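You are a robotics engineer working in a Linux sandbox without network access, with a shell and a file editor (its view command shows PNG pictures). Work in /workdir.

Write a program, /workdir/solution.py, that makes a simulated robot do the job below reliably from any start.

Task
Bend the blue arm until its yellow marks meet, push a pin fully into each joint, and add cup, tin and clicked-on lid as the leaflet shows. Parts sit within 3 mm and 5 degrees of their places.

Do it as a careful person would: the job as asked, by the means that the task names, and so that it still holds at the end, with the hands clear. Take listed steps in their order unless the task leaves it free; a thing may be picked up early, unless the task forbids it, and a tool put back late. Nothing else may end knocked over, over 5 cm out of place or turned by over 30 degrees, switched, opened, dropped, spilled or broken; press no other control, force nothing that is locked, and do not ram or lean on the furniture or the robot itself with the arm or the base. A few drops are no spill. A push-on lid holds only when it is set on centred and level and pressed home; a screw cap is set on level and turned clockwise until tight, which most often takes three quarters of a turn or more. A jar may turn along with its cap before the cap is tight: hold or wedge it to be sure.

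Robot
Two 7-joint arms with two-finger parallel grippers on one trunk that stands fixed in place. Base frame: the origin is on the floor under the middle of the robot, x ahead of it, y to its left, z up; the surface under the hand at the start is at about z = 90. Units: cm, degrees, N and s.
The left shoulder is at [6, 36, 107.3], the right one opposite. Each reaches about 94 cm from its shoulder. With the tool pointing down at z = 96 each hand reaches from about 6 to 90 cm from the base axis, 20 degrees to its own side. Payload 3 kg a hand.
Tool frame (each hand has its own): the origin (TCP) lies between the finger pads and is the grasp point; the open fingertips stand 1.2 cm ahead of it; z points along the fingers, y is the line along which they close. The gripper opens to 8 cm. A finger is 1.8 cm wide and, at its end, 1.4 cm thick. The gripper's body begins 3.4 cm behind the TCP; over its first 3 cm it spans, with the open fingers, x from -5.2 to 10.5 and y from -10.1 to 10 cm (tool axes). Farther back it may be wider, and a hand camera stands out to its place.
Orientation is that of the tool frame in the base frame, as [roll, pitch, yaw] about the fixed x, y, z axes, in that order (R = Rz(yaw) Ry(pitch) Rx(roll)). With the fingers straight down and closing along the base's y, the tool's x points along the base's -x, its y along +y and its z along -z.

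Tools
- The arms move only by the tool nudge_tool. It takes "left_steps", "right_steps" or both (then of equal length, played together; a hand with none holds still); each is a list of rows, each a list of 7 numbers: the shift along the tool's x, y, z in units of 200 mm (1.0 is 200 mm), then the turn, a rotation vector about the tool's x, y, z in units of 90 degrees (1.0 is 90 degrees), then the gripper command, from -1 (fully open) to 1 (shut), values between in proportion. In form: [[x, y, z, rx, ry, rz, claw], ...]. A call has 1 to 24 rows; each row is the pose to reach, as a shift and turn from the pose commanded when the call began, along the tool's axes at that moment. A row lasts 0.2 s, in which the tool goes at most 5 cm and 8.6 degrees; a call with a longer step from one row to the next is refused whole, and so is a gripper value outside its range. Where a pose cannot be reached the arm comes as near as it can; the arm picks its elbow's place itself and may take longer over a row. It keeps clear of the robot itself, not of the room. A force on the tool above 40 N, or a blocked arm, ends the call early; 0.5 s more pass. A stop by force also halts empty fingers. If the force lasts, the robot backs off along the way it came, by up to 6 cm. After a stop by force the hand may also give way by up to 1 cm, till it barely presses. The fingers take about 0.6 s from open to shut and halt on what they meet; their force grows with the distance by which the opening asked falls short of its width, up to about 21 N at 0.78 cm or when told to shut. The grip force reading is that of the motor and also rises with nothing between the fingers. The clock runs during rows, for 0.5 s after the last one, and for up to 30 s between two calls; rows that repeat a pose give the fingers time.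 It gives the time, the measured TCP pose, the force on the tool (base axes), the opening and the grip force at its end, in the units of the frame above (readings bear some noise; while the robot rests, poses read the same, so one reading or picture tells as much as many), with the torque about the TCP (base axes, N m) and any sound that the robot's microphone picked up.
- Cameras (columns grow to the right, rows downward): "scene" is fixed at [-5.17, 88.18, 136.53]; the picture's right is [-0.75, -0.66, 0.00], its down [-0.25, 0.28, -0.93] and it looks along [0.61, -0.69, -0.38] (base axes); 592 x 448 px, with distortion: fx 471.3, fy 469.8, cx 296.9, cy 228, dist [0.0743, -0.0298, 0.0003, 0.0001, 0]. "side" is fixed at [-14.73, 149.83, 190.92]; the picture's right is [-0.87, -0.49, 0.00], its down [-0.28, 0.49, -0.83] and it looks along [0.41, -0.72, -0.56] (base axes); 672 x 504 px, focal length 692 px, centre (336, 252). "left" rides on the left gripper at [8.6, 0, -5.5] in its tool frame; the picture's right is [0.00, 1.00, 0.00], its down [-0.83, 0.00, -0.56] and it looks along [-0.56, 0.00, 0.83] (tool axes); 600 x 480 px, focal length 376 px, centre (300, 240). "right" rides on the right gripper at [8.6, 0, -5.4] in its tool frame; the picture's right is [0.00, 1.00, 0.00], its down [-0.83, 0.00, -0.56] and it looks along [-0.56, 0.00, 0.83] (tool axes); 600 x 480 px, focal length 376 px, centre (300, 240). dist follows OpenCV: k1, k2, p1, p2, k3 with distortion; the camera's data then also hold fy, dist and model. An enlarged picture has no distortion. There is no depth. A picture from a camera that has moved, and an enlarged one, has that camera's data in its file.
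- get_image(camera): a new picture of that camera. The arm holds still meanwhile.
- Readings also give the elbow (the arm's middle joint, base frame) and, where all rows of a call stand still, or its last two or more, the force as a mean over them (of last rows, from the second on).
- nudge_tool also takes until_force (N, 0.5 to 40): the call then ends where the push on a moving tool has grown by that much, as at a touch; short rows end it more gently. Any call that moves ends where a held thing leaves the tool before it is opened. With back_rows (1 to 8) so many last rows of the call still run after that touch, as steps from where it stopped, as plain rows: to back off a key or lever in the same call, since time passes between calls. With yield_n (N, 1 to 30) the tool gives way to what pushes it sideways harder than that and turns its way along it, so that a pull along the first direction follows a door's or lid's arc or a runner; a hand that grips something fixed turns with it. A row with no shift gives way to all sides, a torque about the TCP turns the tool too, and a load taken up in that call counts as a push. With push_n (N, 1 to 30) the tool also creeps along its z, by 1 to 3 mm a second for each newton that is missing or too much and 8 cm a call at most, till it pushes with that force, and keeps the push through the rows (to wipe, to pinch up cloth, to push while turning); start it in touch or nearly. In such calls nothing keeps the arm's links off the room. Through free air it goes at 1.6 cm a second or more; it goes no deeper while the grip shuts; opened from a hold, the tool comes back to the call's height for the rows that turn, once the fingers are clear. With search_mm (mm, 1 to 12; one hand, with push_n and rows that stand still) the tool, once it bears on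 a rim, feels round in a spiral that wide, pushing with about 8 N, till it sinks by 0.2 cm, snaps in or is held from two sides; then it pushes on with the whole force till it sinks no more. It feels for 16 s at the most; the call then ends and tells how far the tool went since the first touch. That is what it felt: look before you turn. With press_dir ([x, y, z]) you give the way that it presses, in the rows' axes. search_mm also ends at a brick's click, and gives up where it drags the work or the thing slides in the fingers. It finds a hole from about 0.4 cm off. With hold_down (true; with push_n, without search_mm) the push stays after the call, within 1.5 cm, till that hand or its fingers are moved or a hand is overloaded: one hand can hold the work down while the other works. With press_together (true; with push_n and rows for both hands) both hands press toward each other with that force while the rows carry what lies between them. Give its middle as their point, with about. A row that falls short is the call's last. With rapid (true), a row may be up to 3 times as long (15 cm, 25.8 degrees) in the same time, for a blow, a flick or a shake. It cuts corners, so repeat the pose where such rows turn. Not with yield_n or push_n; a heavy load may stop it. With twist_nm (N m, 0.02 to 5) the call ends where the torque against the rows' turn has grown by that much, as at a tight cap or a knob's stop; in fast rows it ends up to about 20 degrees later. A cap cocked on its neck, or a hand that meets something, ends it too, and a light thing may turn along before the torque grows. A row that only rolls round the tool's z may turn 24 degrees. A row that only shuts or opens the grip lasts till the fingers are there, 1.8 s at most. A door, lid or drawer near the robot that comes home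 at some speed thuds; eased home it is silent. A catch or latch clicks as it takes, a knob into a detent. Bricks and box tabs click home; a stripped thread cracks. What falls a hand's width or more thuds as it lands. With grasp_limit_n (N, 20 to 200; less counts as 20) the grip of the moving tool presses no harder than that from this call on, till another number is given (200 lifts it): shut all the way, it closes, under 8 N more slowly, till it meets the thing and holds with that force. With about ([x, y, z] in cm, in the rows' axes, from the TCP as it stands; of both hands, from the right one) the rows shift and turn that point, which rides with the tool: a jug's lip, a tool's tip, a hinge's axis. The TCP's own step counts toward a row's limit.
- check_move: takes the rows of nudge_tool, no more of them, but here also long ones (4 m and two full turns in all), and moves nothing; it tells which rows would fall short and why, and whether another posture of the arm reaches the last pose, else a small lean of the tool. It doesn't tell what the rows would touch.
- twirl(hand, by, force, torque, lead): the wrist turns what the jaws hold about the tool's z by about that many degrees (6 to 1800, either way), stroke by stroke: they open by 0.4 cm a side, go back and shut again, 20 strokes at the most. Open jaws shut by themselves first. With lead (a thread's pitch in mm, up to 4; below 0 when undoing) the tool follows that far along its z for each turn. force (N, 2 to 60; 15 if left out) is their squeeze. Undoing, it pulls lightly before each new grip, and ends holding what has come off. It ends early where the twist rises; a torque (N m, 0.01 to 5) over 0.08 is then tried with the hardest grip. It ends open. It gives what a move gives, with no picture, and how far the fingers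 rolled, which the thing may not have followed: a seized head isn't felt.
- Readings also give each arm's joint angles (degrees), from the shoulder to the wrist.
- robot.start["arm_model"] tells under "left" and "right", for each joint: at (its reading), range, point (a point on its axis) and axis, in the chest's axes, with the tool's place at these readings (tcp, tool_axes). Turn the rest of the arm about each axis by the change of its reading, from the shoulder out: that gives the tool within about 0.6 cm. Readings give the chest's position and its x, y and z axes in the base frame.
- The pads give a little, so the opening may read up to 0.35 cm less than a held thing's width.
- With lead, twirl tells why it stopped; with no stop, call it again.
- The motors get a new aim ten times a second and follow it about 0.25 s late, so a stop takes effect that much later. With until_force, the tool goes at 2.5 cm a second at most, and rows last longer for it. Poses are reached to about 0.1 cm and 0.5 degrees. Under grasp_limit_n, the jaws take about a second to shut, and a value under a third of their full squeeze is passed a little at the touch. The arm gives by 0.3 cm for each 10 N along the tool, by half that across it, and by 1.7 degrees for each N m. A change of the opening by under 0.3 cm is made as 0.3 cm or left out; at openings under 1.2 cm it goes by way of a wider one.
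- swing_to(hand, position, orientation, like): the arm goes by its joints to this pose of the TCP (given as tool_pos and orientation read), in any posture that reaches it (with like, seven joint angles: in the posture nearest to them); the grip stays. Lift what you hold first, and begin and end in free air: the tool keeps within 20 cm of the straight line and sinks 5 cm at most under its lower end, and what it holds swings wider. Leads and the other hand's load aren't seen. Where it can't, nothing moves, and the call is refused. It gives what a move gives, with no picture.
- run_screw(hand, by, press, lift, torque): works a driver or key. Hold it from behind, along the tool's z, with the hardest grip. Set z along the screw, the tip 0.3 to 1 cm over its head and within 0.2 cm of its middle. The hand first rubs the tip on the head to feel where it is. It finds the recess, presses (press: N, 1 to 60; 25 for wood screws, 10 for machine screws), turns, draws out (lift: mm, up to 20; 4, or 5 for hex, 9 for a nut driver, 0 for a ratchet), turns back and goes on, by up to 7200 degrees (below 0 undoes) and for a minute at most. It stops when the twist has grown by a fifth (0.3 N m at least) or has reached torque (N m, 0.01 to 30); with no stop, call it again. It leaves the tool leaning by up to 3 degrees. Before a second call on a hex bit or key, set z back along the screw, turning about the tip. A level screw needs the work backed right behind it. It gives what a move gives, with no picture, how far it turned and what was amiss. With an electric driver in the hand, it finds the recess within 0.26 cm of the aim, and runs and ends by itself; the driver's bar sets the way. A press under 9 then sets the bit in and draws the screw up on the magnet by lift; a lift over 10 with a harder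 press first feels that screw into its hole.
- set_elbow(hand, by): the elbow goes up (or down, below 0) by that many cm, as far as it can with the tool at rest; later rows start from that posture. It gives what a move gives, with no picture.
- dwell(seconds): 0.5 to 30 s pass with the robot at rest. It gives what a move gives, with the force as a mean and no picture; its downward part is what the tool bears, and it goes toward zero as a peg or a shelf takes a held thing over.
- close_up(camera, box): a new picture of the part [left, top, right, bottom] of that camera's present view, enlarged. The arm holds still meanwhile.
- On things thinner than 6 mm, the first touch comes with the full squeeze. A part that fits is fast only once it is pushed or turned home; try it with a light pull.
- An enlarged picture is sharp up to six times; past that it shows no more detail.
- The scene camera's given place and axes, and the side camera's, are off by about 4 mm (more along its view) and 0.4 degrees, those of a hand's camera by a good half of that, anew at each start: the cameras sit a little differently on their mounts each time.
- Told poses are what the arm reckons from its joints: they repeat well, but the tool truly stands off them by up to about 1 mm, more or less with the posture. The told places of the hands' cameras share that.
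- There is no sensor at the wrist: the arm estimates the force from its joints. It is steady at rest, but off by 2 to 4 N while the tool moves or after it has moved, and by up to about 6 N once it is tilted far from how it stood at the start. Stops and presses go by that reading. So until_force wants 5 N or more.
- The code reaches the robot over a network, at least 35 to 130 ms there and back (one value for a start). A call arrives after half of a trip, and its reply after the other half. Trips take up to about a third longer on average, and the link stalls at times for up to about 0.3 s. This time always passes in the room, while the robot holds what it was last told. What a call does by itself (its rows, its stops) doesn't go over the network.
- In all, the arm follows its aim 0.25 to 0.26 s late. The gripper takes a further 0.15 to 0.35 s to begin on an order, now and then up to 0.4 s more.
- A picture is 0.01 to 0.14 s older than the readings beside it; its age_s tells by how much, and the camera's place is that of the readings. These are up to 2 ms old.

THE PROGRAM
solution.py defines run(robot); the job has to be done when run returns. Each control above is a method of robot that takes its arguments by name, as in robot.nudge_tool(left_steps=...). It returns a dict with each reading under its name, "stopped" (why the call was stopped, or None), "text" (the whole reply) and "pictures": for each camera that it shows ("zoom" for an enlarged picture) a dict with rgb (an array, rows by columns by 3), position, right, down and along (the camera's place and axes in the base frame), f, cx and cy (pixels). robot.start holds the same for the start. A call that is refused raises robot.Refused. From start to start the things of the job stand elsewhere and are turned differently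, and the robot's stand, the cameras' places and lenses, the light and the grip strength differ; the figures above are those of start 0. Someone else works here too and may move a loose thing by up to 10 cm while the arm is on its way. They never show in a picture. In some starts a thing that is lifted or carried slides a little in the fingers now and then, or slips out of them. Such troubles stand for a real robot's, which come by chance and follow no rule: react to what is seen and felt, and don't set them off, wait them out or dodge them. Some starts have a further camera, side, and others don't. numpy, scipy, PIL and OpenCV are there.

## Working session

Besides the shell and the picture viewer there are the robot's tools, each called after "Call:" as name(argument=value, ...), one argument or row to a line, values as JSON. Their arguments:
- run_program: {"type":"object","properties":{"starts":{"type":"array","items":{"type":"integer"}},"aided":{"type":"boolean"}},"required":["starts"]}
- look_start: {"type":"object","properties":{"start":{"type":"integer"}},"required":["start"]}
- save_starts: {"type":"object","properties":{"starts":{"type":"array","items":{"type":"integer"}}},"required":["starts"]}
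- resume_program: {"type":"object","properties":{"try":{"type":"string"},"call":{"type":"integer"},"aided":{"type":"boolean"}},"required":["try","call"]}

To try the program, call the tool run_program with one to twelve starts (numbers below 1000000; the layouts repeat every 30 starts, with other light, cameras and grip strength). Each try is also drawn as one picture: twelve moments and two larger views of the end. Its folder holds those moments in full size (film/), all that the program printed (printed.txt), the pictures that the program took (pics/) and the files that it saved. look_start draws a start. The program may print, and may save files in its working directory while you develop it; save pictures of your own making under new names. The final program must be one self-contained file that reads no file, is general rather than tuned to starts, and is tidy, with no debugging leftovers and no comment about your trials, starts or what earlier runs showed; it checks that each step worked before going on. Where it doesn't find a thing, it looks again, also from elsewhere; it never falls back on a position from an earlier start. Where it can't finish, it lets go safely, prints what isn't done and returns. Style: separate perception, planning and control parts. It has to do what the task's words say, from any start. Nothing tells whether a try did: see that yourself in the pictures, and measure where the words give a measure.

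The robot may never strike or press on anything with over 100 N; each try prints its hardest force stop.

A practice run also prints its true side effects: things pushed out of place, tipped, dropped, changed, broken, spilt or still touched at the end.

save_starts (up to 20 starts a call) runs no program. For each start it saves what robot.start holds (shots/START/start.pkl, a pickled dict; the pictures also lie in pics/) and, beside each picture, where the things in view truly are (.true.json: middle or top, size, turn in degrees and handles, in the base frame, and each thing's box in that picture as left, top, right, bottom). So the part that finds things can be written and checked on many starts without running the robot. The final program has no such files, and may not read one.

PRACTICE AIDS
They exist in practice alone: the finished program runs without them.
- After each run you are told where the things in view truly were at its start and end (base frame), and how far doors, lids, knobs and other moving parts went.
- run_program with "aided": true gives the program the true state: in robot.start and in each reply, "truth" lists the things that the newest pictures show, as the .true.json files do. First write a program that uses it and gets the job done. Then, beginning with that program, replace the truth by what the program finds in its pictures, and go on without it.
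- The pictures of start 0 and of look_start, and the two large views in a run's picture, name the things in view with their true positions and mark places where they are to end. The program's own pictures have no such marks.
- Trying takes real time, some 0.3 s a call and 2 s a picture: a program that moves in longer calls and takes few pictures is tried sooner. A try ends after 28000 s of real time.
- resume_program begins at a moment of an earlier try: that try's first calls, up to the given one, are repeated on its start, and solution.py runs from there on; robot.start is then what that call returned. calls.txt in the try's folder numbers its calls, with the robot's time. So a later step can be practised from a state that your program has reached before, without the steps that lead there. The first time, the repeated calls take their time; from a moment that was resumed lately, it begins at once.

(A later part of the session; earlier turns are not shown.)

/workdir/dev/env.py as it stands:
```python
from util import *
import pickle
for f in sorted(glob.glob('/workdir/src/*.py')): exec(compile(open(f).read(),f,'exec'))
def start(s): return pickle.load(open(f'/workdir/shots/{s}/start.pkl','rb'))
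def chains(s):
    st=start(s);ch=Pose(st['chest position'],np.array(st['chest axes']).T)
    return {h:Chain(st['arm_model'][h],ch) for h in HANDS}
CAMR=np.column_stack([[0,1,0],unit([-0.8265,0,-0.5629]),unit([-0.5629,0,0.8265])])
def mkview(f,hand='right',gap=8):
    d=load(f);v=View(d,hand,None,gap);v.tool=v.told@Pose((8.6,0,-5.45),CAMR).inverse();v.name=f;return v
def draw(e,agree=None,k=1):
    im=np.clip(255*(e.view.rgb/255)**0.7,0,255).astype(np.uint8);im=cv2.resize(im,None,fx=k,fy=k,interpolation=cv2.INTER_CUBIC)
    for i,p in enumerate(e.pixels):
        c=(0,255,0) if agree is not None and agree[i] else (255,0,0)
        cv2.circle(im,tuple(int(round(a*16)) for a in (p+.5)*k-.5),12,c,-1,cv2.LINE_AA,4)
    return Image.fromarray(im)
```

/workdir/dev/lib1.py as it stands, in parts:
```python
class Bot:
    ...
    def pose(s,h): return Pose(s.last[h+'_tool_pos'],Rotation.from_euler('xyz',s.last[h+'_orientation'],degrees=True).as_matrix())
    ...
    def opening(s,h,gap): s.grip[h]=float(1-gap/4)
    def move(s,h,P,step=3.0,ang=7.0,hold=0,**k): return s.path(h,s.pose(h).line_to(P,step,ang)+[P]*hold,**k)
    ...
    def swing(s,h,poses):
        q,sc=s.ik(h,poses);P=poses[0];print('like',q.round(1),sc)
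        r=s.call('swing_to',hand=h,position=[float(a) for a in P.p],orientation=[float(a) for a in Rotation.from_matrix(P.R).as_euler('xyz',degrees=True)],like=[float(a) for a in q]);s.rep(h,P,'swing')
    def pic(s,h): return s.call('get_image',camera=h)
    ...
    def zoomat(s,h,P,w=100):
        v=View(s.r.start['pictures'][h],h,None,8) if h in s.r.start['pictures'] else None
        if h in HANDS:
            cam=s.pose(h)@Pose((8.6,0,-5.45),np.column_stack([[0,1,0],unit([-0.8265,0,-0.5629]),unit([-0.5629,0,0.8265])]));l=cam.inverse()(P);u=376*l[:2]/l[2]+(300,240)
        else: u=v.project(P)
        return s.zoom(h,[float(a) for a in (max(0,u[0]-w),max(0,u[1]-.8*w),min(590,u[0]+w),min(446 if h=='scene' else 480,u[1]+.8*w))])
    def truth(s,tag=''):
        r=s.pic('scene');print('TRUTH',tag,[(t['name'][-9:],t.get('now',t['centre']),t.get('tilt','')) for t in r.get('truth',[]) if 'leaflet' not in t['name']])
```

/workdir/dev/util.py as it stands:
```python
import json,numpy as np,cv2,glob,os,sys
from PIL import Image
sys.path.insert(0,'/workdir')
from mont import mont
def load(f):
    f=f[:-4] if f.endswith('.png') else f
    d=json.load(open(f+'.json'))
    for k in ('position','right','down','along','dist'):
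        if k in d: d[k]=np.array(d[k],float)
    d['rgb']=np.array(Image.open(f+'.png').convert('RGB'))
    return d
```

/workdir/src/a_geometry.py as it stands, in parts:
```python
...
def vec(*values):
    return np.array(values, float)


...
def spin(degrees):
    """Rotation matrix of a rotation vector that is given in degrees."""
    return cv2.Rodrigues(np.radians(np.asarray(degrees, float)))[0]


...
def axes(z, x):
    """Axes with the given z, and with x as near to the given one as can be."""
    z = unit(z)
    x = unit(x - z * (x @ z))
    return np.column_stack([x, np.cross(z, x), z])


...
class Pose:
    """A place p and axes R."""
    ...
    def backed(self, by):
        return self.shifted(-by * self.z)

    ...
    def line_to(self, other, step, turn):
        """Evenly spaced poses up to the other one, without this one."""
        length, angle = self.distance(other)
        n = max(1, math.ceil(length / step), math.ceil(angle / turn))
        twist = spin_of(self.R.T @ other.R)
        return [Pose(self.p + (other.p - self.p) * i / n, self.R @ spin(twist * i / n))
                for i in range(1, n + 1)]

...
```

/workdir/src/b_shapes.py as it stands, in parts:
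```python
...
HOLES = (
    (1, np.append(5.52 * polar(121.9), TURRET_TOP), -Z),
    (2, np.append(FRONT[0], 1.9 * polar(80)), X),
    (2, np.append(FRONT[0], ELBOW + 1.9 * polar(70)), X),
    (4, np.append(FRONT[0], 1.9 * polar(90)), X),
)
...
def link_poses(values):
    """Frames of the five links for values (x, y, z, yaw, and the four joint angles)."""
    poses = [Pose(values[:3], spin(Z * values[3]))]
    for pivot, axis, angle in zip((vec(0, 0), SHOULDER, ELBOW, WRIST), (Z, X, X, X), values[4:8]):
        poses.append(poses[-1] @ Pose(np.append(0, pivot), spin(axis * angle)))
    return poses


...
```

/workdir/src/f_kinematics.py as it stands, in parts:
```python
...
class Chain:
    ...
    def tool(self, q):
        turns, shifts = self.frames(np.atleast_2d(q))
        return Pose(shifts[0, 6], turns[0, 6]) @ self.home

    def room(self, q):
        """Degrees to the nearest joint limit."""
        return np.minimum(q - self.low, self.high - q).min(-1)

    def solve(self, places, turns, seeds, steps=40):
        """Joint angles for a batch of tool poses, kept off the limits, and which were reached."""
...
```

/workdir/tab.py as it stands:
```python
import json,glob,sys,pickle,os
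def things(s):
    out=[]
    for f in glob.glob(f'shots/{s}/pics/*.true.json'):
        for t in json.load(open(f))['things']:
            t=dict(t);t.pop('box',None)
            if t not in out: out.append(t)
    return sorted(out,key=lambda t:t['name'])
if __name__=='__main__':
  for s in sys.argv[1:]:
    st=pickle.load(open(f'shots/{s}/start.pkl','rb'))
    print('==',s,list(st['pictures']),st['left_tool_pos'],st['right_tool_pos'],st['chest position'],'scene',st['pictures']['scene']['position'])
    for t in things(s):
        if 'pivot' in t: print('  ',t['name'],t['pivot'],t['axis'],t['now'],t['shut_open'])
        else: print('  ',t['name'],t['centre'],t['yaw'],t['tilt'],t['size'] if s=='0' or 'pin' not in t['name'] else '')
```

```bash
cd /workdir; python3 tab.py 0 1 2 3 4 5 6 7 8 9 10 11; cat runs/007_start1/printed.txt | tail -20; cat dev/null1.py; python3 - <<'E'
import pickle
st=pickle.load(open('/workdir/shots/1/start.pkl','rb'))
print(st.keys()); print(st['arm_model'])
E
```

```text
== 0 ['scene', 'right', 'left', 'side'] [52.26, 43.43, 118.38] [62.48, -15.46, 120.69] [0.01, 0.0, 107.31] scene [ -5.17  88.18 136.53]
   blue forearm [65.0, 7.2, 111.4] [0.87, 0.5, 0.0] -60.0 [-90.0, 15.0]
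   blue turret [58.5, 18.5, 93.8] [0.0, 0.0, 1.0] 30.0 [-45.0, 60.0]
   blue upper arm [58.5, 18.5, 100.5] [0.87, 0.5, 0.0] 30.0 [-30.0, 45.0]
   blue wrist [71.4, -3.8, 105.5] [0.87, 0.5, 0.0] 45.0 [-45.0, 75.0]
   leaflet [79.7, 41.4, 103.3] -98.0 0 [42.0, 19.3, 26.5]
   pin holder [55.0, 41.0, 92.0] -90.0 0 [17.0, 5.0, 4.0]
   red locking pin [48.0, 55.5, 90.8] 44.0 90 [1.6, 1.6, 5.4]
   red locking pin [64.1, 44.1, 90.8] 178.0 90 [1.6, 1.6, 5.4]
   red locking pin [59.4, 33.7, 90.8] 0.0 90 [1.6, 1.6, 5.4]
   red locking pin [50.5, -4.6, 90.8] -49.0 90 [1.6, 1.6, 5.4]
   small orange cup [44.6, -31.4, 92.6] 42.0 0 [5.1, 5.0, 5.2]
   small shaker lid [55.5, -18.7, 91.7] 108.0 0 [4.7, 4.7, 3.4]
   small shaker tin [46.9, -13.7, 93.5] -75.0 0 [4.7, 4.7, 7.0]
== 1 ['scene', 'right', 'left', 'side'] [54.69, 28.6, 122.09] [53.47, -18.31, 116.91] [0.0, -0.02, 107.3] scene [-11.29  69.98 139.61]
   blue forearm [70.0, -2.8, 111.4] [0.87, 0.5, 0.0] -60.0 [-90.0, 15.0]
   blue turret [63.5, 8.5, 93.8] [0.0, 0.0, 1.0] 30.0 [-45.0, 60.0]
   blue upper arm [63.5, 8.5, 100.5] [0.87, 0.5, 0.0] 30.0 [-30.0, 45.0]
   blue wrist [76.4, -13.8, 105.5] [0.87, 0.5, 0.0] 45.0 [-45.0, 75.0]
   leaflet [87.7, 25.7, 103.3] -83.0 0 [42.0, 19.3, 26.5]
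   pin holder [60.0, 31.0, 92.0] -90.0 0 
   red locking pin [49.3, 34.1, 90.8] -120.0 90 
   red locking pin [66.8, 23.2, 90.8] 108.0 90 
   red locking pin [45.9, 44.4, 90.8] 107.0 90 
   red locking pin [57.0, 49.9, 90.8] -131.0 90 
   small orange cup [58.2, -44.5, 92.6] -43.0 0 [5.1, 5.0, 5.2]
   small shaker lid [62.9, -25.0, 91.7] 82.0 0 [4.7, 4.7, 3.4]
   small shaker tin [50.2, -27.0, 93.5] 150.0 0 [4.7, 4.7, 7.0]
== 2 ['scene', 'right', 'left', 'side'] [57.56, 25.22, 115.89] [62.14, -17.85, 121.58] [0.0, 0.01, 107.29] scene [ -4.14 -81.82 128.3 ]
   blue forearm [70.0, -2.8, 111.4] [0.87, 0.5, 0.0] -60.0 [-90.0, 15.0]
   blue turret [63.5, 8.5, 93.8] [0.0, 0.0, 1.0] 30.0 [-45.0, 60.0]
   blue upper arm [63.5, 8.5, 100.5] [0.87, 0.5, 0.0] 30.0 [-30.0, 45.0]
   blue wrist [76.4, -13.8, 105.5] [0.87, 0.5, 0.0] 45.0 [-45.0, 75.0]
   leaflet [93.6, 32.3, 103.3] -85.0 0 [42.0, 19.3, 26.5]
   pin holder [60.0, 31.0, 92.0] -90.0 0 
   red locking pin [41.7, 10.8, 90.8] -165.0 90 
   red locking pin [47.3, 9.1, 90.8] 32.0 90 
   red locking pin [53.8, 41.0, 90.8] -165.0 90 
   red locking pin [47.2, 24.2, 90.8] 177.0 90 
   small orange cup [48.2, -40.0, 92.6] 114.0 0 [5.1, 5.0, 5.2]
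   small shaker lid [57.6, -23.0, 91.7] 14.0 0 [4.7, 4.7, 3.4]
   small shaker tin [48.8, -21.2, 93.5] -57.0 0 [4.7, 4.7, 7.0]
== 3 ['scene', 'right', 'left', 'side'] [55.93, 16.11, 122.56] [59.81, -31.71, 117.07] [-0.02, 0.01, 107.29] scene [  4.48  80.15 148.61]
   blue forearm [70.0, -7.8, 111.4] [0.87, 0.5, 0.0] -60.0 [-90.0, 15.0]
   blue turret [63.5, 3.5, 93.8] [0.0, 0.0, 1.0] 30.0 [-45.0, 60.0]
   blue upper arm [63.5, 3.5, 100.5] [0.87, 0.5, 0.0] 30.0 [-30.0, 45.0]
   blue wrist [76.4, -18.8, 105.5] [0.87, 0.5, 0.0] 45.0 [-45.0, 75.0]
   leaflet [91.4, 30.7, 103.3] -88.0 0 [42.0, 19.3, 26.5]
   pin holder [60.0, 26.0, 92.0] -90.0 0 
   red locking pin [73.7, 28.6, 90.8] -174.0 90 
   red locking pin [48.6, 18.3, 90.8] 79.0 90 
   red locking pin [44.2, 9.8, 90.8] 156.0 90 
   red locking pin [46.1, -17.1, 90.8] -25.0 90 
   small orange cup [56.7, -36.3, 92.6] 1.0 0 [5.1, 5.0, 5.2]
   small shaker lid [48.2, -37.7, 91.7] 13.0 0 [4.7, 4.7, 3.4]
   small shaker tin [69.4, -26.6, 93.5] 73.0 0 [4.7, 4.7, 7.0]
== 4 ['scene', 'right', 'left', 'side'] [58.41, 31.33, 125.82] [62.07, -16.32, 121.74] [-0.02, -0.01, 107.3] scene [ -1.34  96.65 143.8 ]
   blue forearm [70.0, 12.2, 111.4] [0.87, 0.5, 0.0] -60.0 [-90.0, 15.0]
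   blue turret [63.5, 23.5, 93.8] [0.0, 0.0, 1.0] 30.0 [-45.0, 60.0]
   blue upper arm [63.5, 23.5, 100.5] [0.87, 0.5, 0.0] 30.0 [-30.0, 45.0]
   blue wrist [76.4, 1.2, 105.5] [0.87, 0.5, 0.0] 45.0 [-45.0, 75.0]
   pin holder [60.0, 46.0, 92.0] -90.0 0 
   red locking pin [53.0, 46.7, 90.8] -70.0 90 
   red locking pin [71.1, 37.4, 90.8] -102.0 90 
   red locking pin [40.1, 28.4, 90.8] 35.0 90 
   red locking pin [74.1, 42.9, 90.8] 89.0 90 
   small orange cup [55.1, -15.0, 92.6] 131.0 0 [5.1, 5.0, 5.2]
   small shaker lid [69.9, -26.5, 91.7] 125.0 0 [4.7, 4.7, 3.4]
   small shaker tin [71.7, -8.7, 93.5] -16.0 0 [4.7, 4.7, 7.0]
== 5 ['scene', 'right', 'left', 'side'] [55.73, 5.4, 125.88] [53.0, -41.27, 122.98] [0.0, -0.01, 107.3] scene [ -2.37  67.49 124.7 ]
   blue forearm [65.0, -12.8, 111.4] [0.87, 0.5, 0.0] -60.0 [-90.0, 15.0]
   blue turret [58.5, -1.5, 93.8] [0.0, 0.0, 1.0] 30.0 [-45.0, 60.0]
   blue upper arm [58.5, -1.5, 100.5] [0.87, 0.5, 0.0] 30.0 [-30.0, 45.0]
   blue wrist [71.4, -23.8, 105.5] [0.87, 0.5, 0.0] 45.0 [-45.0, 75.0]
   leaflet [88.0, 14.3, 103.3] -84.0 0 [42.0, 19.3, 26.5]
   pin holder [55.0, 21.0, 92.0] -90.0 0 
   red locking pin [71.1, 10.8, 90.8] 107.0 90 
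   red locking pin [52.4, 7.6, 91.1] 163.0 97 
   red locking pin [42.3, -4.2, 90.8] 35.0 90 
   red locking pin [70.2, 20.0, 90.8] 55.0 90 
   small orange cup [56.6, -40.3, 92.6] -55.0 0 [5.1, 5.0, 5.2]
   small shaker lid [65.9, -38.6, 91.7] 166.0 0 [4.7, 4.7, 3.4]
   small shaker tin [65.9, -29.9, 93.5] 95.0 0 [4.7, 4.7, 7.0]
== 6 ['scene', 'right', 'left', 'side'] [54.61, 7.21, 121.38] [39.41, -37.07, 122.93] [-0.0, 0.0, 107.29] scene [ -18.   -118.74  142.9 ]
   blue forearm [70.0, -12.8, 111.4] [0.87, 0.5, 0.0] -60.0 [-90.0, 15.0]
   blue turret [63.5, -1.5, 93.8] [0.0, 0.0, 1.0] 30.0 [-45.0, 60.0]
   blue upper arm [63.5, -1.5, 100.5] [0.87, 0.5, 0.0] 30.0 [-30.0, 45.0]
   blue wrist [76.4, -23.8, 105.5] [0.87, 0.5, 0.0] 45.0 [-45.0, 75.0]
   leaflet [90.1, 20.7, 103.3] -82.0 0 [42.0, 19.3, 26.5]
   pin holder [60.0, 21.0, 92.0] -90.0 0 
   red locking pin [44.0, 1.0, 90.8] -57.0 90 
   red locking pin [37.7, 16.7, 90.8] 137.0 90 
   red locking pin [73.6, -0.4, 90.8] 167.0 90 
   red locking pin [46.2, -10.3, 90.8] 42.0 90 
   small orange cup [50.4, -33.0, 92.6] -144.0 0 [5.1, 5.0, 5.2]
   small shaker lid [71.6, -36.9, 91.7] -157.0 0 [4.7, 4.7, 3.4]
   small shaker tin [67.6, -49.0, 93.5] 66.0 0 [4.7, 4.7, 7.0]
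== 7 ['scene', 'right', 'left', 'side'] [57.52, 15.78, 125.67] [47.19, -27.21, 117.16] [0.0, -0.0, 107.3] scene [ -15.44 -103.98  147.93]
   blue forearm [70.0, -7.8, 111.4] [0.87, 0.5, 0.0] -60.0 [-90.0, 15.0]
   blue turret [63.5, 3.5, 93.8] [0.0, 0.0, 1.0] 30.0 [-45.0, 60.0]
   blue upper arm [63.5, 3.5, 100.5] [0.87, 0.5, 0.0] 30.0 [-30.0, 45.0]
   blue wrist [76.4, -18.8, 105.5] [0.87, 0.5, 0.0] 45.0 [-45.0, 75.0]
   leaflet [83.1, 28.0, 103.3] -81.0 0 [42.0, 19.3, 26.5]
   pin holder [62.0, 26.0, 92.0] -81.0 0 
   red locking pin [46.7, 6.1, 90.8] -21.0 90 
   red locking pin [61.9, 16.4, 90.8] 80.0 90 
   red locking pin [60.4, 40.9, 90.8] 69.0 90 
   red locking pin [41.7, 31.5, 90.8] -53.0 90 
   small orange cup [66.8, -41.0, 92.6] -48.0 0 [5.1, 5.0, 5.2]
   small shaker lid [70.8, -31.9, 91.7] -55.0 0 [4.7, 4.7, 3.4]
   small shaker tin [60.2, -25.8, 93.5] -130.0 0 [4.7, 4.7, 7.0]
== 8 ['scene', 'right', 'left', 'side'] [47.33, 25.82, 122.97] [59.58, -12.97, 116.61] [-0.01, 0.01, 107.3] scene [ 11.62 -74.14 135.22]
   blue forearm [65.0, 2.2, 111.4] [0.87, 0.5, 0.0] -60.0 [-90.0, 15.0]
   blue turret [58.5, 13.5, 93.8] [0.0, 0.0, 1.0] 30.0 [-45.0, 60.0]
   blue upper arm [58.5, 13.5, 100.5] [0.87, 0.5, 0.0] 30.0 [-30.0, 45.0]
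   blue wrist [71.4, -8.8, 105.5] [0.87, 0.5, 0.0] 45.0 [-45.0, 75.0]
   leaflet [80.6, 42.7, 103.3] -90.0 0 [42.0, 19.3, 26.5]
   pin holder [55.0, 36.0, 92.0] -90.0 0 
   red locking pin [57.4, 56.0, 90.8] 39.0 90 
   red locking pin [65.0, 35.5, 90.8] 18.0 90 
   red locking pin [37.1, 18.2, 90.8] 9.0 90 
   red locking pin [41.6, 8.1, 90.8] 134.0 90 
   small orange cup [59.5, -19.4, 92.6] 24.0 0 [5.1, 5.0, 5.2]
   small shaker lid [51.4, -27.7, 91.7] 131.0 0 [4.7, 4.7, 3.4]
   small shaker tin [67.7, -25.5, 93.5] -3.0 0 [4.7, 4.7, 7.0]
== 9 ['scene', 'right', 'left', 'side'] [56.14, 26.99, 120.66] [60.63, -23.54, 117.19] [0.01, -0.01, 107.28] scene [ 11.18 -70.92 130.77]
   blue forearm [65.0, 7.2, 111.4] [0.87, 0.5, 0.0] -60.0 [-90.0, 15.0]
   blue turret [58.5, 18.5, 93.8] [0.0, 0.0, 1.0] 30.0 [-45.0, 60.0]
   blue upper arm [58.5, 18.5, 100.5] [0.87, 0.5, 0.0] 30.0 [-30.0, 45.0]
   blue wrist [71.4, -3.8, 105.5] [0.87, 0.5, 0.0] 45.0 [-45.0, 75.0]
   leaflet [79.4, 45.4, 103.3] -89.0 0 [42.0, 19.3, 26.5]
   pin holder [55.0, 41.0, 92.0] -90.0 0 
   red locking pin [61.9, 36.4, 90.8] 135.0 90 
   red locking pin [44.7, 48.5, 90.8] -35.0 90 
   red locking pin [39.0, 18.8, 90.8] -130.0 90 
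   red locking pin [44.3, 39.4, 90.8] -139.0 90 
   small orange cup [47.0, -9.0, 92.6] -42.0 0 [5.1, 5.0, 5.2]
   small shaker lid [46.2, -24.3, 91.7] -90.0 0 [4.7, 4.7, 3.4]
   small shaker tin [66.3, -14.1, 93.5] -150.0 0 [4.7, 4.7, 7.0]
== 10 ['scene', 'right', 'left', 'side'] [67.63, 15.75, 116.49] [46.27, -26.96, 115.26] [-0.0, 0.0, 107.3] scene [  3.54  75.25 131.74]
   blue forearm [65.0, -12.8, 111.4] [0.87, 0.5, 0.0] -60.0 [-90.0, 15.0]
   blue turret [58.5, -1.5, 93.8] [0.0, 0.0, 1.0] 30.0 [-45.0, 60.0]
   blue upper arm [58.5, -1.5, 100.5] [0.87, 0.5, 0.0] 30.0 [-30.0, 45.0]
   blue wrist [71.4, -23.8, 105.5] [0.87, 0.5, 0.0] 45.0 [-45.0, 75.0]
   leaflet [84.6, 19.9, 103.3] -76.0 0 [42.0, 19.3, 26.5]
   pin holder [55.0, 21.0, 92.0] -90.0 0 
   red locking pin [48.9, 18.9, 90.8] 46.0 90 
   red locking pin [62.3, 15.9, 90.8] 77.0 90 
   red locking pin [61.6, 35.8, 90.8] 92.0 90 
   red locking pin [40.8, 10.1, 90.8] -11.0 90 
   small orange cup [55.5, -57.6, 92.6] -172.0 0 [5.1, 5.0, 5.2]
   small shaker lid [33.7, -34.0, 91.7] 23.0 0 [4.7, 4.7, 3.4]
   small shaker tin [63.7, -33.7, 93.5] -109.0 0 [4.7, 4.7, 7.0]
== 11 ['scene', 'right', 'left', 'side'] [58.26, 20.31, 124.5] [43.54, -29.09, 117.21] [0.02, -0.0, 107.29] scene [ 13.81  83.64 144.2 ]
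   blue forearm [65.0, -7.8, 111.4] [0.87, 0.5, 0.0] -60.0 [-90.0, 15.0]
   blue turret [58.5, 3.5, 93.8] [0.0, 0.0, 1.0] 30.0 [-45.0, 60.0]
   blue upper arm [58.5, 3.5, 100.5] [0.87, 0.5, 0.0] 30.0 [-30.0, 45.0]
   blue wrist [71.4, -18.8, 105.5] [0.87, 0.5, 0.0] 45.0 [-45.0, 75.0]
   leaflet [87.3, 20.1, 103.3] -86.0 0 [42.0, 19.3, 26.5]
   pin holder [55.0, 26.0, 92.0] -90.0 0 
   red locking pin [35.2, 19.7, 90.8] 131.0 90 
   red locking pin [46.2, 26.1, 90.8] -39.0 90 
   red locking pin [61.2, 33.0, 90.8] -153.0 90 
   red locking pin [53.7, 40.5, 90.8] 44.0 90 
   small orange cup [56.0, -25.0, 92.6] -54.0 0 [5.1, 5.0, 5.2]
   small shaker lid [38.3, -37.5, 91.7] 68.0 0 [4.7, 4.7, 3.4]
   small shaker tin [62.4, -40.0, 93.5] -97.0 0 [4.7, 4.7, 7.0]
Traceback (most recent call last):
  File "solution.py", line 653, in run
    b.swing('right',[G.backed(6),G,G.backed(-4)])
    ~~~~~~~^^^^^^^^^^^^^^^^^^^^^^^^^^^^^^^^^^^^^^
  File "solution.py", line 634, in swing
    r=s.call('swing_to',hand=h,position=[float(a) for a in P.p],orientation=[float(a) for a in Rotation.from_matrix(P.R).as_euler('xyz',degrees=True)],like=[float(a) for a in q]);s.rep(h,P,'swing')
  File "solution.py", line 606, in call
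    r=getattr(s.r,name)(**k)
Refused: it found no way there; nothing moved
from env import *
C=chains(1)
pairs=[('left',[-74.4, -35.0, 82.4, 112.8, 76.4, 62.4, 101.2],[-87.7, -40.7, 100.4, 106.8, 85.2, 56.8, 99.2]),
('left',[-87.7, -40.7, 100.4, 106.8, 85.2, 56.8, 99.2],[-93.6, -34.3, 104.2, 104.5, 77.2, 75.0, 76.7]),
('left',[-95.0, -31.5, 105.0, 106.5, 80.8, 76.0, 73.1],[-104.5, -24.0, 109.8, 113.7, 95.2, 85.6, 60.1]),
('left',[-104.3, -23.9, 109.7, 113.7, 95.2, 85.5, 60.1],[-108.2, -19.6, 102.7, 114.0, 86.7, 93.2, 59.8]),
('right',[55.2, 55.9, -98.2, 34.3, 69.3, 123.2, 100.9],[72.6, 68.6, -110.0, 65.6, 71.6, 115.9, 88.1]),
('right',[76.0, 67.4, -108.1, 74.5, 75.6, 112.5, 85.6],[82.6, 56.4, -92.5, 105.5, 108.6, 103.7, 71.7]),
('right',[75.3, 53.8, -81.8, 118.2, 112.6, 108.9, 53.8],[84.9, 65.4, -98.8, 109.7, 91.0, 102.6, 66.2]),
('left',[77.8, -44.7, -67.4, 138.3, -43.6, 69.7, -173.4],[88.7, -39.3, -88.5, 144.2, -53.9, 51.6, -169.2]),
('right',[126.3, 59.6, -133.0, 129.5, 84.7, 108.6, -97.9],[128.9, 62.9, -124.1, 132.4, 92.0, 102.1, -96.7]),
('left',[22.3, -10.8, 18.6, 116.4, -10.1, 66.7, 63.1],[19.7, -6.5, 32.1, 129.7, -49.6, 55.8, 106.3]),
('right',[18.2, -11.3, 2.7, 106.8, 3.6, 67.7, -10.0],[61.7, -21.4, -33.1, 153.7, 30.9, -14.0, -39.5]),
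('right',[61.7, -21.4, -33.1, 153.7, 30.9, -14.0, -39.5],[45.0, -4.7, 12.0, 145.1, 71.1, -21.0, -50.8]),
('right',[45.0, -4.7, 12.0, 145.1, 71.1, -21.0, -50.8],[112.0, -17.2, -101.5, 137.4, -26.3, -13.6, 0.2]),
]
def elbow(c,q):
    R,p=c.frames(np.atleast_2d(q));return (p[:,3]+R[:,3]@c.points[3])[0]
for h,a,b in pairs:
    c=C[h];a=vec(*a);b=vec(*b);q=a[None]
    for P in c.tool(a).line_to(c.tool(b),.5,1): q,ok=c.solve(P.p[None],P.R[None],q,4)
    print(h,'pinv-actual',(q[0]-b).round(0),'elbow start',elbow(c,a).round(0),'actual',elbow(c,b).round(0),'pinv',elbow(c,q[0]).round(0))
dict_keys(['stopped', 'text', 't', 'left_tool_pos', 'left_orientation', 'left_force', 'left_ft_torque', 'left_finger_gap', 'left_grip_force', 'left_joint angles', 'left_elbow', 'right_tool_pos', 'right_orientation', 'right_force', 'right_ft_torque', 'right_finger_gap', 'right_grip_force', 'right_joint angles', 'right_elbow', 'chest position', 'chest axes', 'pictures', 'arm_model'])
{'left': {'at': [5.66, -12.39, 2.65, 110.3, 0.58, 82.11, 8.13], 'range': [[-164.0, 164.0], [-99.0, 99.0], [-164.0, 164.0], [6.0, 174.0], [-164.0, 164.0], [-33.0, 179.0], [-209.0, 119.0]], 'point': [[6.0, 36.0, 0.0], [6.0, 36.0, 0.0], [-0.75, 36.67, 30.86], [7.22, 35.5, 32.63], [45.99, 29.85, 35.51], [45.99, 29.85, 35.51], [54.69, 28.6, 24.8]], 'axis': [[0.0, 0.0, -1.0], [0.0986, 0.9951, 0.0], [0.2135, -0.0212, -0.9767], [0.1434, 0.9896, 0.0099], [-0.9804, 0.1407, 0.1379], [0.142, 0.9899, -0.0001], [0.0007, 0.0, 1.0]], 'slides': [False, False, False, False, False, False, False], 'tcp': [54.68, 28.6, 14.8], 'tool_axes': [[-1.0, 0.0006, 0.0007], [0.0006, 1.0, 0.0], [-0.0007, 0.0, -1.0]]}, 'right': {'at': [14.02, -10.01, 5.93, 115.31, 1.09, 74.71, 19.52], 'range': [[-164.0, 164.0], [-99.0, 99.0], [-164.0, 164.0], [6.0, 174.0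], [-164.0, 164.0], [-33.0, 179.0], [-209.0, 119.0]], 'point': [[6.0, -36.0, 0.0], [6.0, -36.0, 0.0], [0.67, -37.33, 31.12], [8.3, -34.55, 32.55], [45.2, -21.26, 30.34], [45.2, -21.26, 30.34], [53.48, -18.31, 19.63]], 'axis': [[0.0, 0.0, 1.0], [-0.2422, 0.9702, 0.0], [-0.1687, -0.0421, 0.9848], [-0.3397, 0.9404, -0.018], [0.9086, 0.3231, -0.2647], [-0.335, 0.9422, 0.0003], [-0.0011, 0.0, -1.0]], 'slides': [False, False, False, False, False, False, False], 'tcp': [53.47, -18.31, 9.63], 'tool_axes': [[-1.0, -0.001, 0.0011], [-0.001, 1.0, 0.0], [-0.0011, 0.0, -1.0]]}}
```

View /workdir/start0/pics/000_side.png

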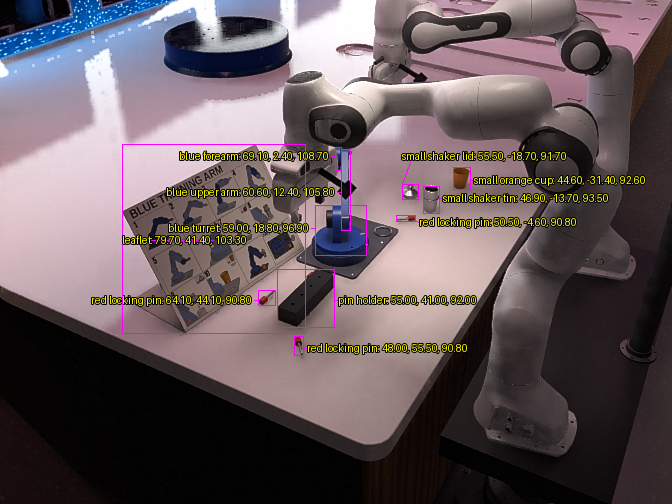

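View /workdir/runs/006_start1/film.png

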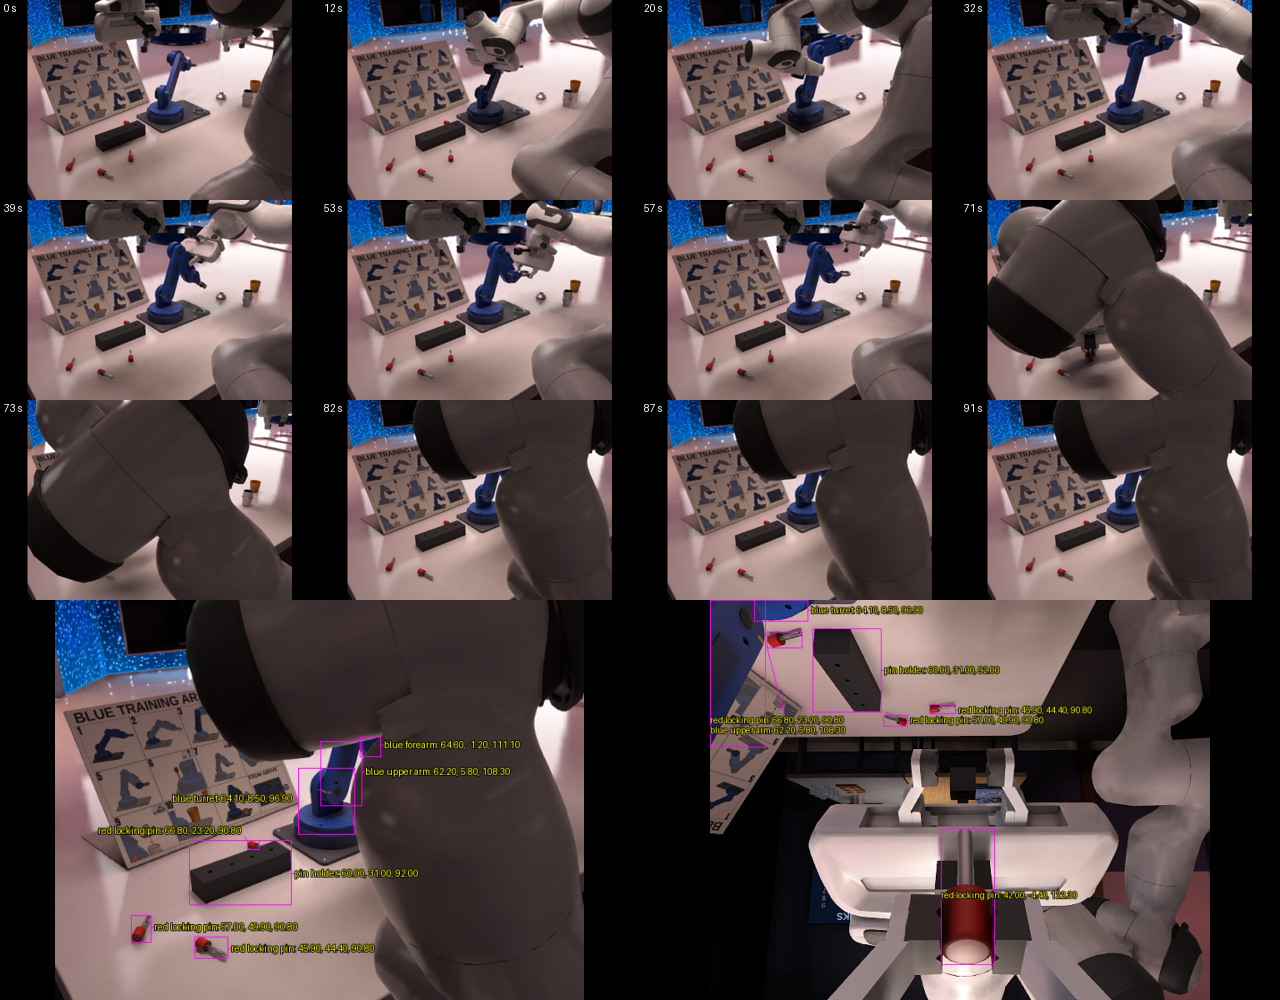

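```bash
cd /workdir; tail -8 runs/006_start1/printed.txt | cut -c1-400; tail -8 runs/006_start1/calls.txt | cut -c1-200; cat > dev/t1.py <<'E'
from env import *
C=chains(1);c=C['right']
q=vec(128.9, 62.9, -124.1, 132.4, 92.0, 102.1, -96.7)
L=link_poses([63.5,8.5,90,0,0,-0.6,0.5,-0.4])
P0=c.tool(q);print(P0.p,P0.R)
for j in (1,2,3):
  k,m,w=HOLES[j];M=L[k](m);print(M)
  for roll in range(0,360,45):
    G=Pose(M-11.0*X,axes(X,Z)@spin(Z*roll))
    qq=q[None];room=99;good=True
    for P in P0.line_to(G,1,2)+G.line_to(G.backed(-10),1,2):
        qq,ok=c.solve(P.p[None],P.R[None],qq,4);room=min(room,c.room(qq)[0]);good&=ok[0]
    print(j,roll,good,round(room),qq.round(0))
E
cd dev; python3 t1.py
```

```text
13 every row is in reach
12 every row is in reach
15 every row is in reach
 right t 85.5 at [ 41.97  -0.45 118.29] err [-0.03 -0.1  -0.06] 0.41 F [1.4, -1.3, 2.7] T [-0.2, -0.02, 0.23] gap 3.97 0.0 q [128.9, 62.9, -124.1, 132.4, 92.0, 102.1, -96.7]
 right t 87.4 at [ 42.04  -0.34 118.38] err [0.04 0.01 0.03] 0.6 F [2.1, -0.4, 2.2] T [-0.23, 0.05, 0.09] gap 1.49 25.2 q [128.9, 63.0, -124.1, 132.3, 92.2, 101.9, -97.4]
 left t 88.9 at [ 42.01   2.34 116.4 ] err [ 0.01  0.04 -0.08] 0.18 F [-2.6, 0.1, -0.5] T [0.0, -0.11, 0.2] gap 2.98 0.0 q [80.3, -33.3, -40.4, 142.4, 21.8, 35.2, -65.5]
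 right t 90.1 at [ 42.    -6.   123.93] err [ 0.    0.01 -0.08] 0.13 F [1.0, -1.8, 1.4] T [-0.19, 0.04, 0.08] gap 1.49 24.9 q [126.9, 59.3, -132.9, 129.6, 84.4, 108.1, -98.0]
TRUTH  [('cking pin', [42.0, -4.4, 122.3], 45), ('cking pin', [66.8, 23.2, 90.8], 90), ('cking pin', [45.9, 44.4, 90.8], 90), ('cking pin', [57.0, 49.9, 90.8], 90), ('haker tin', [50.2, -27.0, 93.5], 0), ('range cup', [58.2, -44.5, 92.6], 0), ('haker lid', [62.9, -25.0, 91.7], 0), ('upper arm', -0.6, ''), ('e forearm', 0.5, ''), ('lue wrist', -0.4, ''), ('ue turret', 0.1, ''), ('in holder', [60.0,
71 87.4 s nudge_tool
72 88.9 s nudge_tool
73 90.1 s nudge_tool
74 90.3 s get_image
75 90.4 s close_up
76 90.6 s get_image
77 90.7 s close_up
78 90.9 s get_image
[ 41.98994837  -0.46604629 118.23136638] [[-0.00619994 -0.99997161 -0.00428201]
 [-0.71024104  0.00138914  0.7039572 ]
 [-0.70393127  0.00740575 -0.71022949]]
[ 61.35         8.84950757 102.36757716]
1 0 False 1 [[ 114.   98.  -83.  118.   36.   -5. -115.]]
1 45 False 1 [[114.  98. -83. 117.  38.  -5. -72.]]
1 90 False 1 [[114.  98. -83. 117.  38.  -5. -27.]]
1 135 False 1 [[114.  98. -83. 117.  39.  -5.  17.]]
1 180 True 6 [[103.  89. -76.  87. 139. -22. -49.]]
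1 225 False 1 [[104.  93. -83.  84. 162. -21. -23.]]
1 270 False 1 [[104.  93. -83.  84. 162. -21.  22.]]
1 315 False 1 [[ 159.  -98.  -92.  120.  163.   99. -139.]]
[ 61.35         3.52175989 118.3132983 ]
2 0 False 1 [[ 113.   93.  -94.  113.   96.    5. -185.]]
2 45 False 1 [[ 113.   94.  -95.  113.   96.    6. -140.]]
2 90 False 1 [[113.  94. -95. 113.  96.   6. -95.]]
2 135 False 1 [[113.  94. -95. 113.  96.   6. -50.]]
2 180 True 5 [[113.  82. -89. 113.  90.  -4.  -7.]]
2 225 True 11 [[109.  74. -89.  96. 152. -14. -33.]]
2 270 False 1 [[108.  74. -91.  94. 163. -14.   2.]]
2 315 False 1 [[108.  74. -91.  94. 163. -14.  47.]]
[ 61.35        -5.18023235 106.98061679]
3 0 False 1 [[ 115.   98.  -88.  120.  139.    8. -208.]]
3 45 False 1 [[ 114.   98.  -88.  117.  153.    4. -188.]]
3 90 False 1 [[ 114.   98.  -88.  117.  153.    4. -143.]]
3 135 False 1 [[114.  98. -88. 117. 153.   4. -98.]]
3 180 False 1 [[114.  98. -88. 117. 156.   3. -57.]]
3 225 False 1 [[114.  96. -88. 116. 163.   2. -22.]]
3 270 False 1 [[114.  96. -88. 116. 163.   2.  23.]]
3 315 False 1 [[ 162.   -2. -123.  147.  163.   66.  -68.]]
```

```bash
cd /workdir; cat > dev/e5.py <<'E'
def run(robot):
    b=Bot(robot);b.grip['right']=1.;b.opening('left',3)
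    D=np.diag([-1.,1,-1])
    b.move('left',b.pose('left').backed(8))
    b.swing('left',[Pose((45,40,125),D)])
    L=link_poses([63.5,8.5,90,0,0,-0.6,0.5,-0.4])
    k,m,w=HOLES[2];M=L[k](m)
    G=Pose(M-5.0*X,axes(X,Z)@spin(Z*225))
    b.move('right',Pose((42,-0.4,118.3),b.pose('right').R))
    b.move('right',G.backed(6))
    b.move('right',G.backed(1.0),step=1.5,hold=2);b.pic('right');b.zoomat('right',M,90)
    for d in (0.5,1.0,1.5,2.0,2.5,3.0,3.3,3.5,3.7,3.9,4.1):
        b.move('right',G.backed(-d),step=0.3,until_force=15);b.truth(str(d))
    b.pic('right');b.zoomat('right',M,90)
    b.opening('right',3);b.move('right',b.pose('right'),hold=3);b.move('right',b.pose('right').backed(6));b.pic('right');b.zoomat('right',M,70);b.truth()
E
cat src/*.py dev/lib1.py dev/e5.py > solution.py
```

```text
(no output)
```

Call:
resume_program(
  try="006_start1",
  call=78,
  aided=true,
)

```text
start 1: the program ran to its end; ended at 121 s after 36 calls; force stops 0; side effects: none; picture: runs/008_start1/film.png
truly, at the start (base frame, cm): red locking pin middle [49.3, 34.1, 90.8], turned -120.0 degrees; red locking pin middle [66.8, 23.2, 90.8], turned 108.0 degrees; red locking pin middle [45.9, 44.4, 90.8], turned 107.0 degrees; red locking pin middle [57.0, 49.9, 90.8], turned -131.0 degrees; small shaker tin middle [50.2, -27.0, 93.5], turned 150.0 degrees; small orange cup middle [58.2, -44.5, 92.6], turned -43.0 degrees; small shaker lid middle [62.9, -25.0, 91.7], turned 82.0 degrees; blue forearm middle [74.1, -7.6, 108.7], turned to -60.0 degrees (shut -90.0, open 15.0); blue wrist middle [75.9, -15.6, 105.1], turned to 45.0 degrees (shut -45.0, open 75.0); blue upper arm middle [65.6, 2.4, 105.8], turned to 30.0 degrees (shut -30.0, open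 45.0); pin holder middle [60.0, 31.0, 92.0], turned -90.0 degrees; blue turret middle [64.0, 8.8, 96.9], turned to 30.0 degrees (shut -45.0, open 60.0); leaflet middle [87.7, 25.7, 103.3], turned -83.0 degrees
truly, at the end (base frame, cm): red locking pin middle [62.7, 3.5, 118.3], turned -82.0 degrees; red locking pin middle [66.8, 23.2, 90.8], turned 108.0 degrees; red locking pin middle [45.9, 44.4, 90.8], turned 107.0 degrees; red locking pin middle [57.0, 49.9, 90.8], turned -131.0 degrees; small shaker tin middle [50.2, -27.0, 93.5], turned 150.0 degrees; small orange cup middle [58.2, -44.5, 92.6], turned -43.0 degrees; small shaker lid middle [62.9, -25.0, 91.7], turned 82.0 degrees; blue upper arm middle [62.5, 5.7, 108.3], turned to -0.9 degrees (shut -30.0, open 45.0); blue forearm middle [65.6, -1.0, 111.2], turned to 0.4 degrees (shut -90.0, open 15.0); blue wrist middle [63.8, -6.7, 105.2], turned to -0.1 degrees (shut -45.0, open 75.0); blue turret middle [64.1, 8.6, 96.9], turned to 6.0 degrees (shut -45.0, open 60.0); pin holder middle [60.0, 31.0, 92.0], turned -90.0 degrees; leaflet middle [87.7, 25.7, 103.3], turned -83.0 degrees
truly, parts that move: blue forearm turns from -90 (shut) to 15 (open) degrees: -60 at the start, -60 to 0.5 on the way, 0.4 at the end; blue wrist turns from -45 (shut) to 75 (open) degrees: 45 at the start, -0.4 to 45 on the way, -0.1 at the end; blue upper arm turns from -30 (shut) to 45 (open) degrees: 30 at the start, -0.9 to 30 on the way, -0.9 at the end; blue turret turns from -45 (shut) to 60 (open) degrees: 30 at the start, 0.1 to 30 on the way, 6 at the end
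.16  0.07 -0.01] 0.45 F [-9.5, -2.5, -4.9] T [-0.13, 0.11, -0.13] gap 1.49 24.6 q [110.1, 72.9, -86.2, 99.4, 135.9, -13.3, -16.7]
TRUTH 3.7 [('cking pin', [62.3, 3.5, 118.3], 89), ('cking pin', [66.8, 23.2, 90.8], 90), ('cking pin', [45.9, 44.4, 90.8], 90), ('cking pin', [57.0, 49.9, 90.8], 90), ('haker tin', [50.2, -27.0, 93.5], 0), ('range cup', [58.2, -44.5, 92.6], 0), ('haker lid', [62.9, -25.0, 91.7], 0), ('e forearm', 0.4, ''), ('upper arm', -0.6, ''), ('lue wrist', -0.1, ''), ('ue turret', 1.0, ''), ('in holder', [60.0, 31.0, 92.0], 0)]
 right t 115.1 at [ 60.26   3.45 118.31] err [ 0.01 -0.07 -0.  ] 0.52 F [-11.1, -3.3, -5.3] T [-0.13, 0.1, -0.1] gap 1.51 24.9 q [109.2, 73.3, -85.9, 98.5, 135.9, -14.1, -16.2]
TRUTH 3.9 [('cking pin', [62.6, 3.5, 118.4], 89), ('cking pin', [66.8, 23.2, 90.8], 90), ('cking pin', [45.9, 44.4, 90.8], 90), ('cking pin', [57.0, 49.9, 90.8], 90), ('haker tin', [50.2, -27.0, 93.5], 0), ('range cup', [58.2, -44.5, 92.6], 0), ('haker lid', [62.9, -25.0, 91.7], 0), ('e forearm', 0.4, ''), ('upper arm', -0.7, ''), ('lue wrist', -0.1, ''), ('ue turret', 4.8, ''), ('in holder', [60.0, 31.0, 92.0], 0)]
 right t 116.3 at [ 60.39   3.45 118.33] err [-0.06 -0.07  0.02] 0.28 F [-10.7, -5.0, -4.6] T [-0.1, -0.03, 0.01] gap 1.51 25.0 q [109.3, 72.9, -86.0, 98.7, 135.7, -13.4, -16.3]
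TRUTH 4.1 [('cking pin', [62.7, 3.5, 118.4], 89), ('cking pin', [66.8, 23.2, 90.8], 90), ('cking pin', [45.9, 44.4, 90.8], 90), ('cking pin', [57.0, 49.9, 90.8], 90), ('haker tin', [50.2, -27.0, 93.5], 0), ('range cup', [58.2, -44.5, 92.6], 0), ('haker lid', [62.9, -25.0, 91.7], 0), ('e forearm', 0.4, ''), ('upper arm', -0.9, ''), ('lue wrist', -0.1, ''), ('ue turret', 5.9, ''), ('in holder', [60.0, 31.0, 92.0], 0)]
 right t 119.0 at [ 60.39   3.45 118.33] err [0. 0. 0.] 0.32 F [0.4, -0.4, 0.6] T [-0.05, 0.05, -0.05] gap 3.02 0.1 q [109.4, 73.4, -86.3, 99.0, 135.9, -13.0, -15.9]
 right t 120.3 at [ 54.72   3.54 118.44] err [0.33 0.13 0.13] 0.77 F [0.1, 2.0, 0.2] T [-0.18, 0.08, -0.38] gap 3.02 0.1 q [118.8, 71.2, -87.1, 106.4, 134.7, -16.2, -16.1]
TRUTH  [('cking pin', [62.7, 3.5, 118.3], 91), ('cking pin', [66.8, 23.2, 90.8], 90), ('cking pin', [45.9, 44.4, 90.8], 90), ('cking pin', [57.0, 49.9, 90.8], 90), ('haker tin', [50.2, -27.0, 93.5], 0), ('range cup', [58.2, -44.5, 92.6], 0), ('haker lid', [62.9, -25.0, 91.7], 0), ('upper arm', -0.9, ''), ('e forearm', 0.4, ''), ('lue wrist', -0.1, ''), ('ue turret', 6.0, ''), ('in holder', [60.0, 31.0, 92.0], 0)]
```

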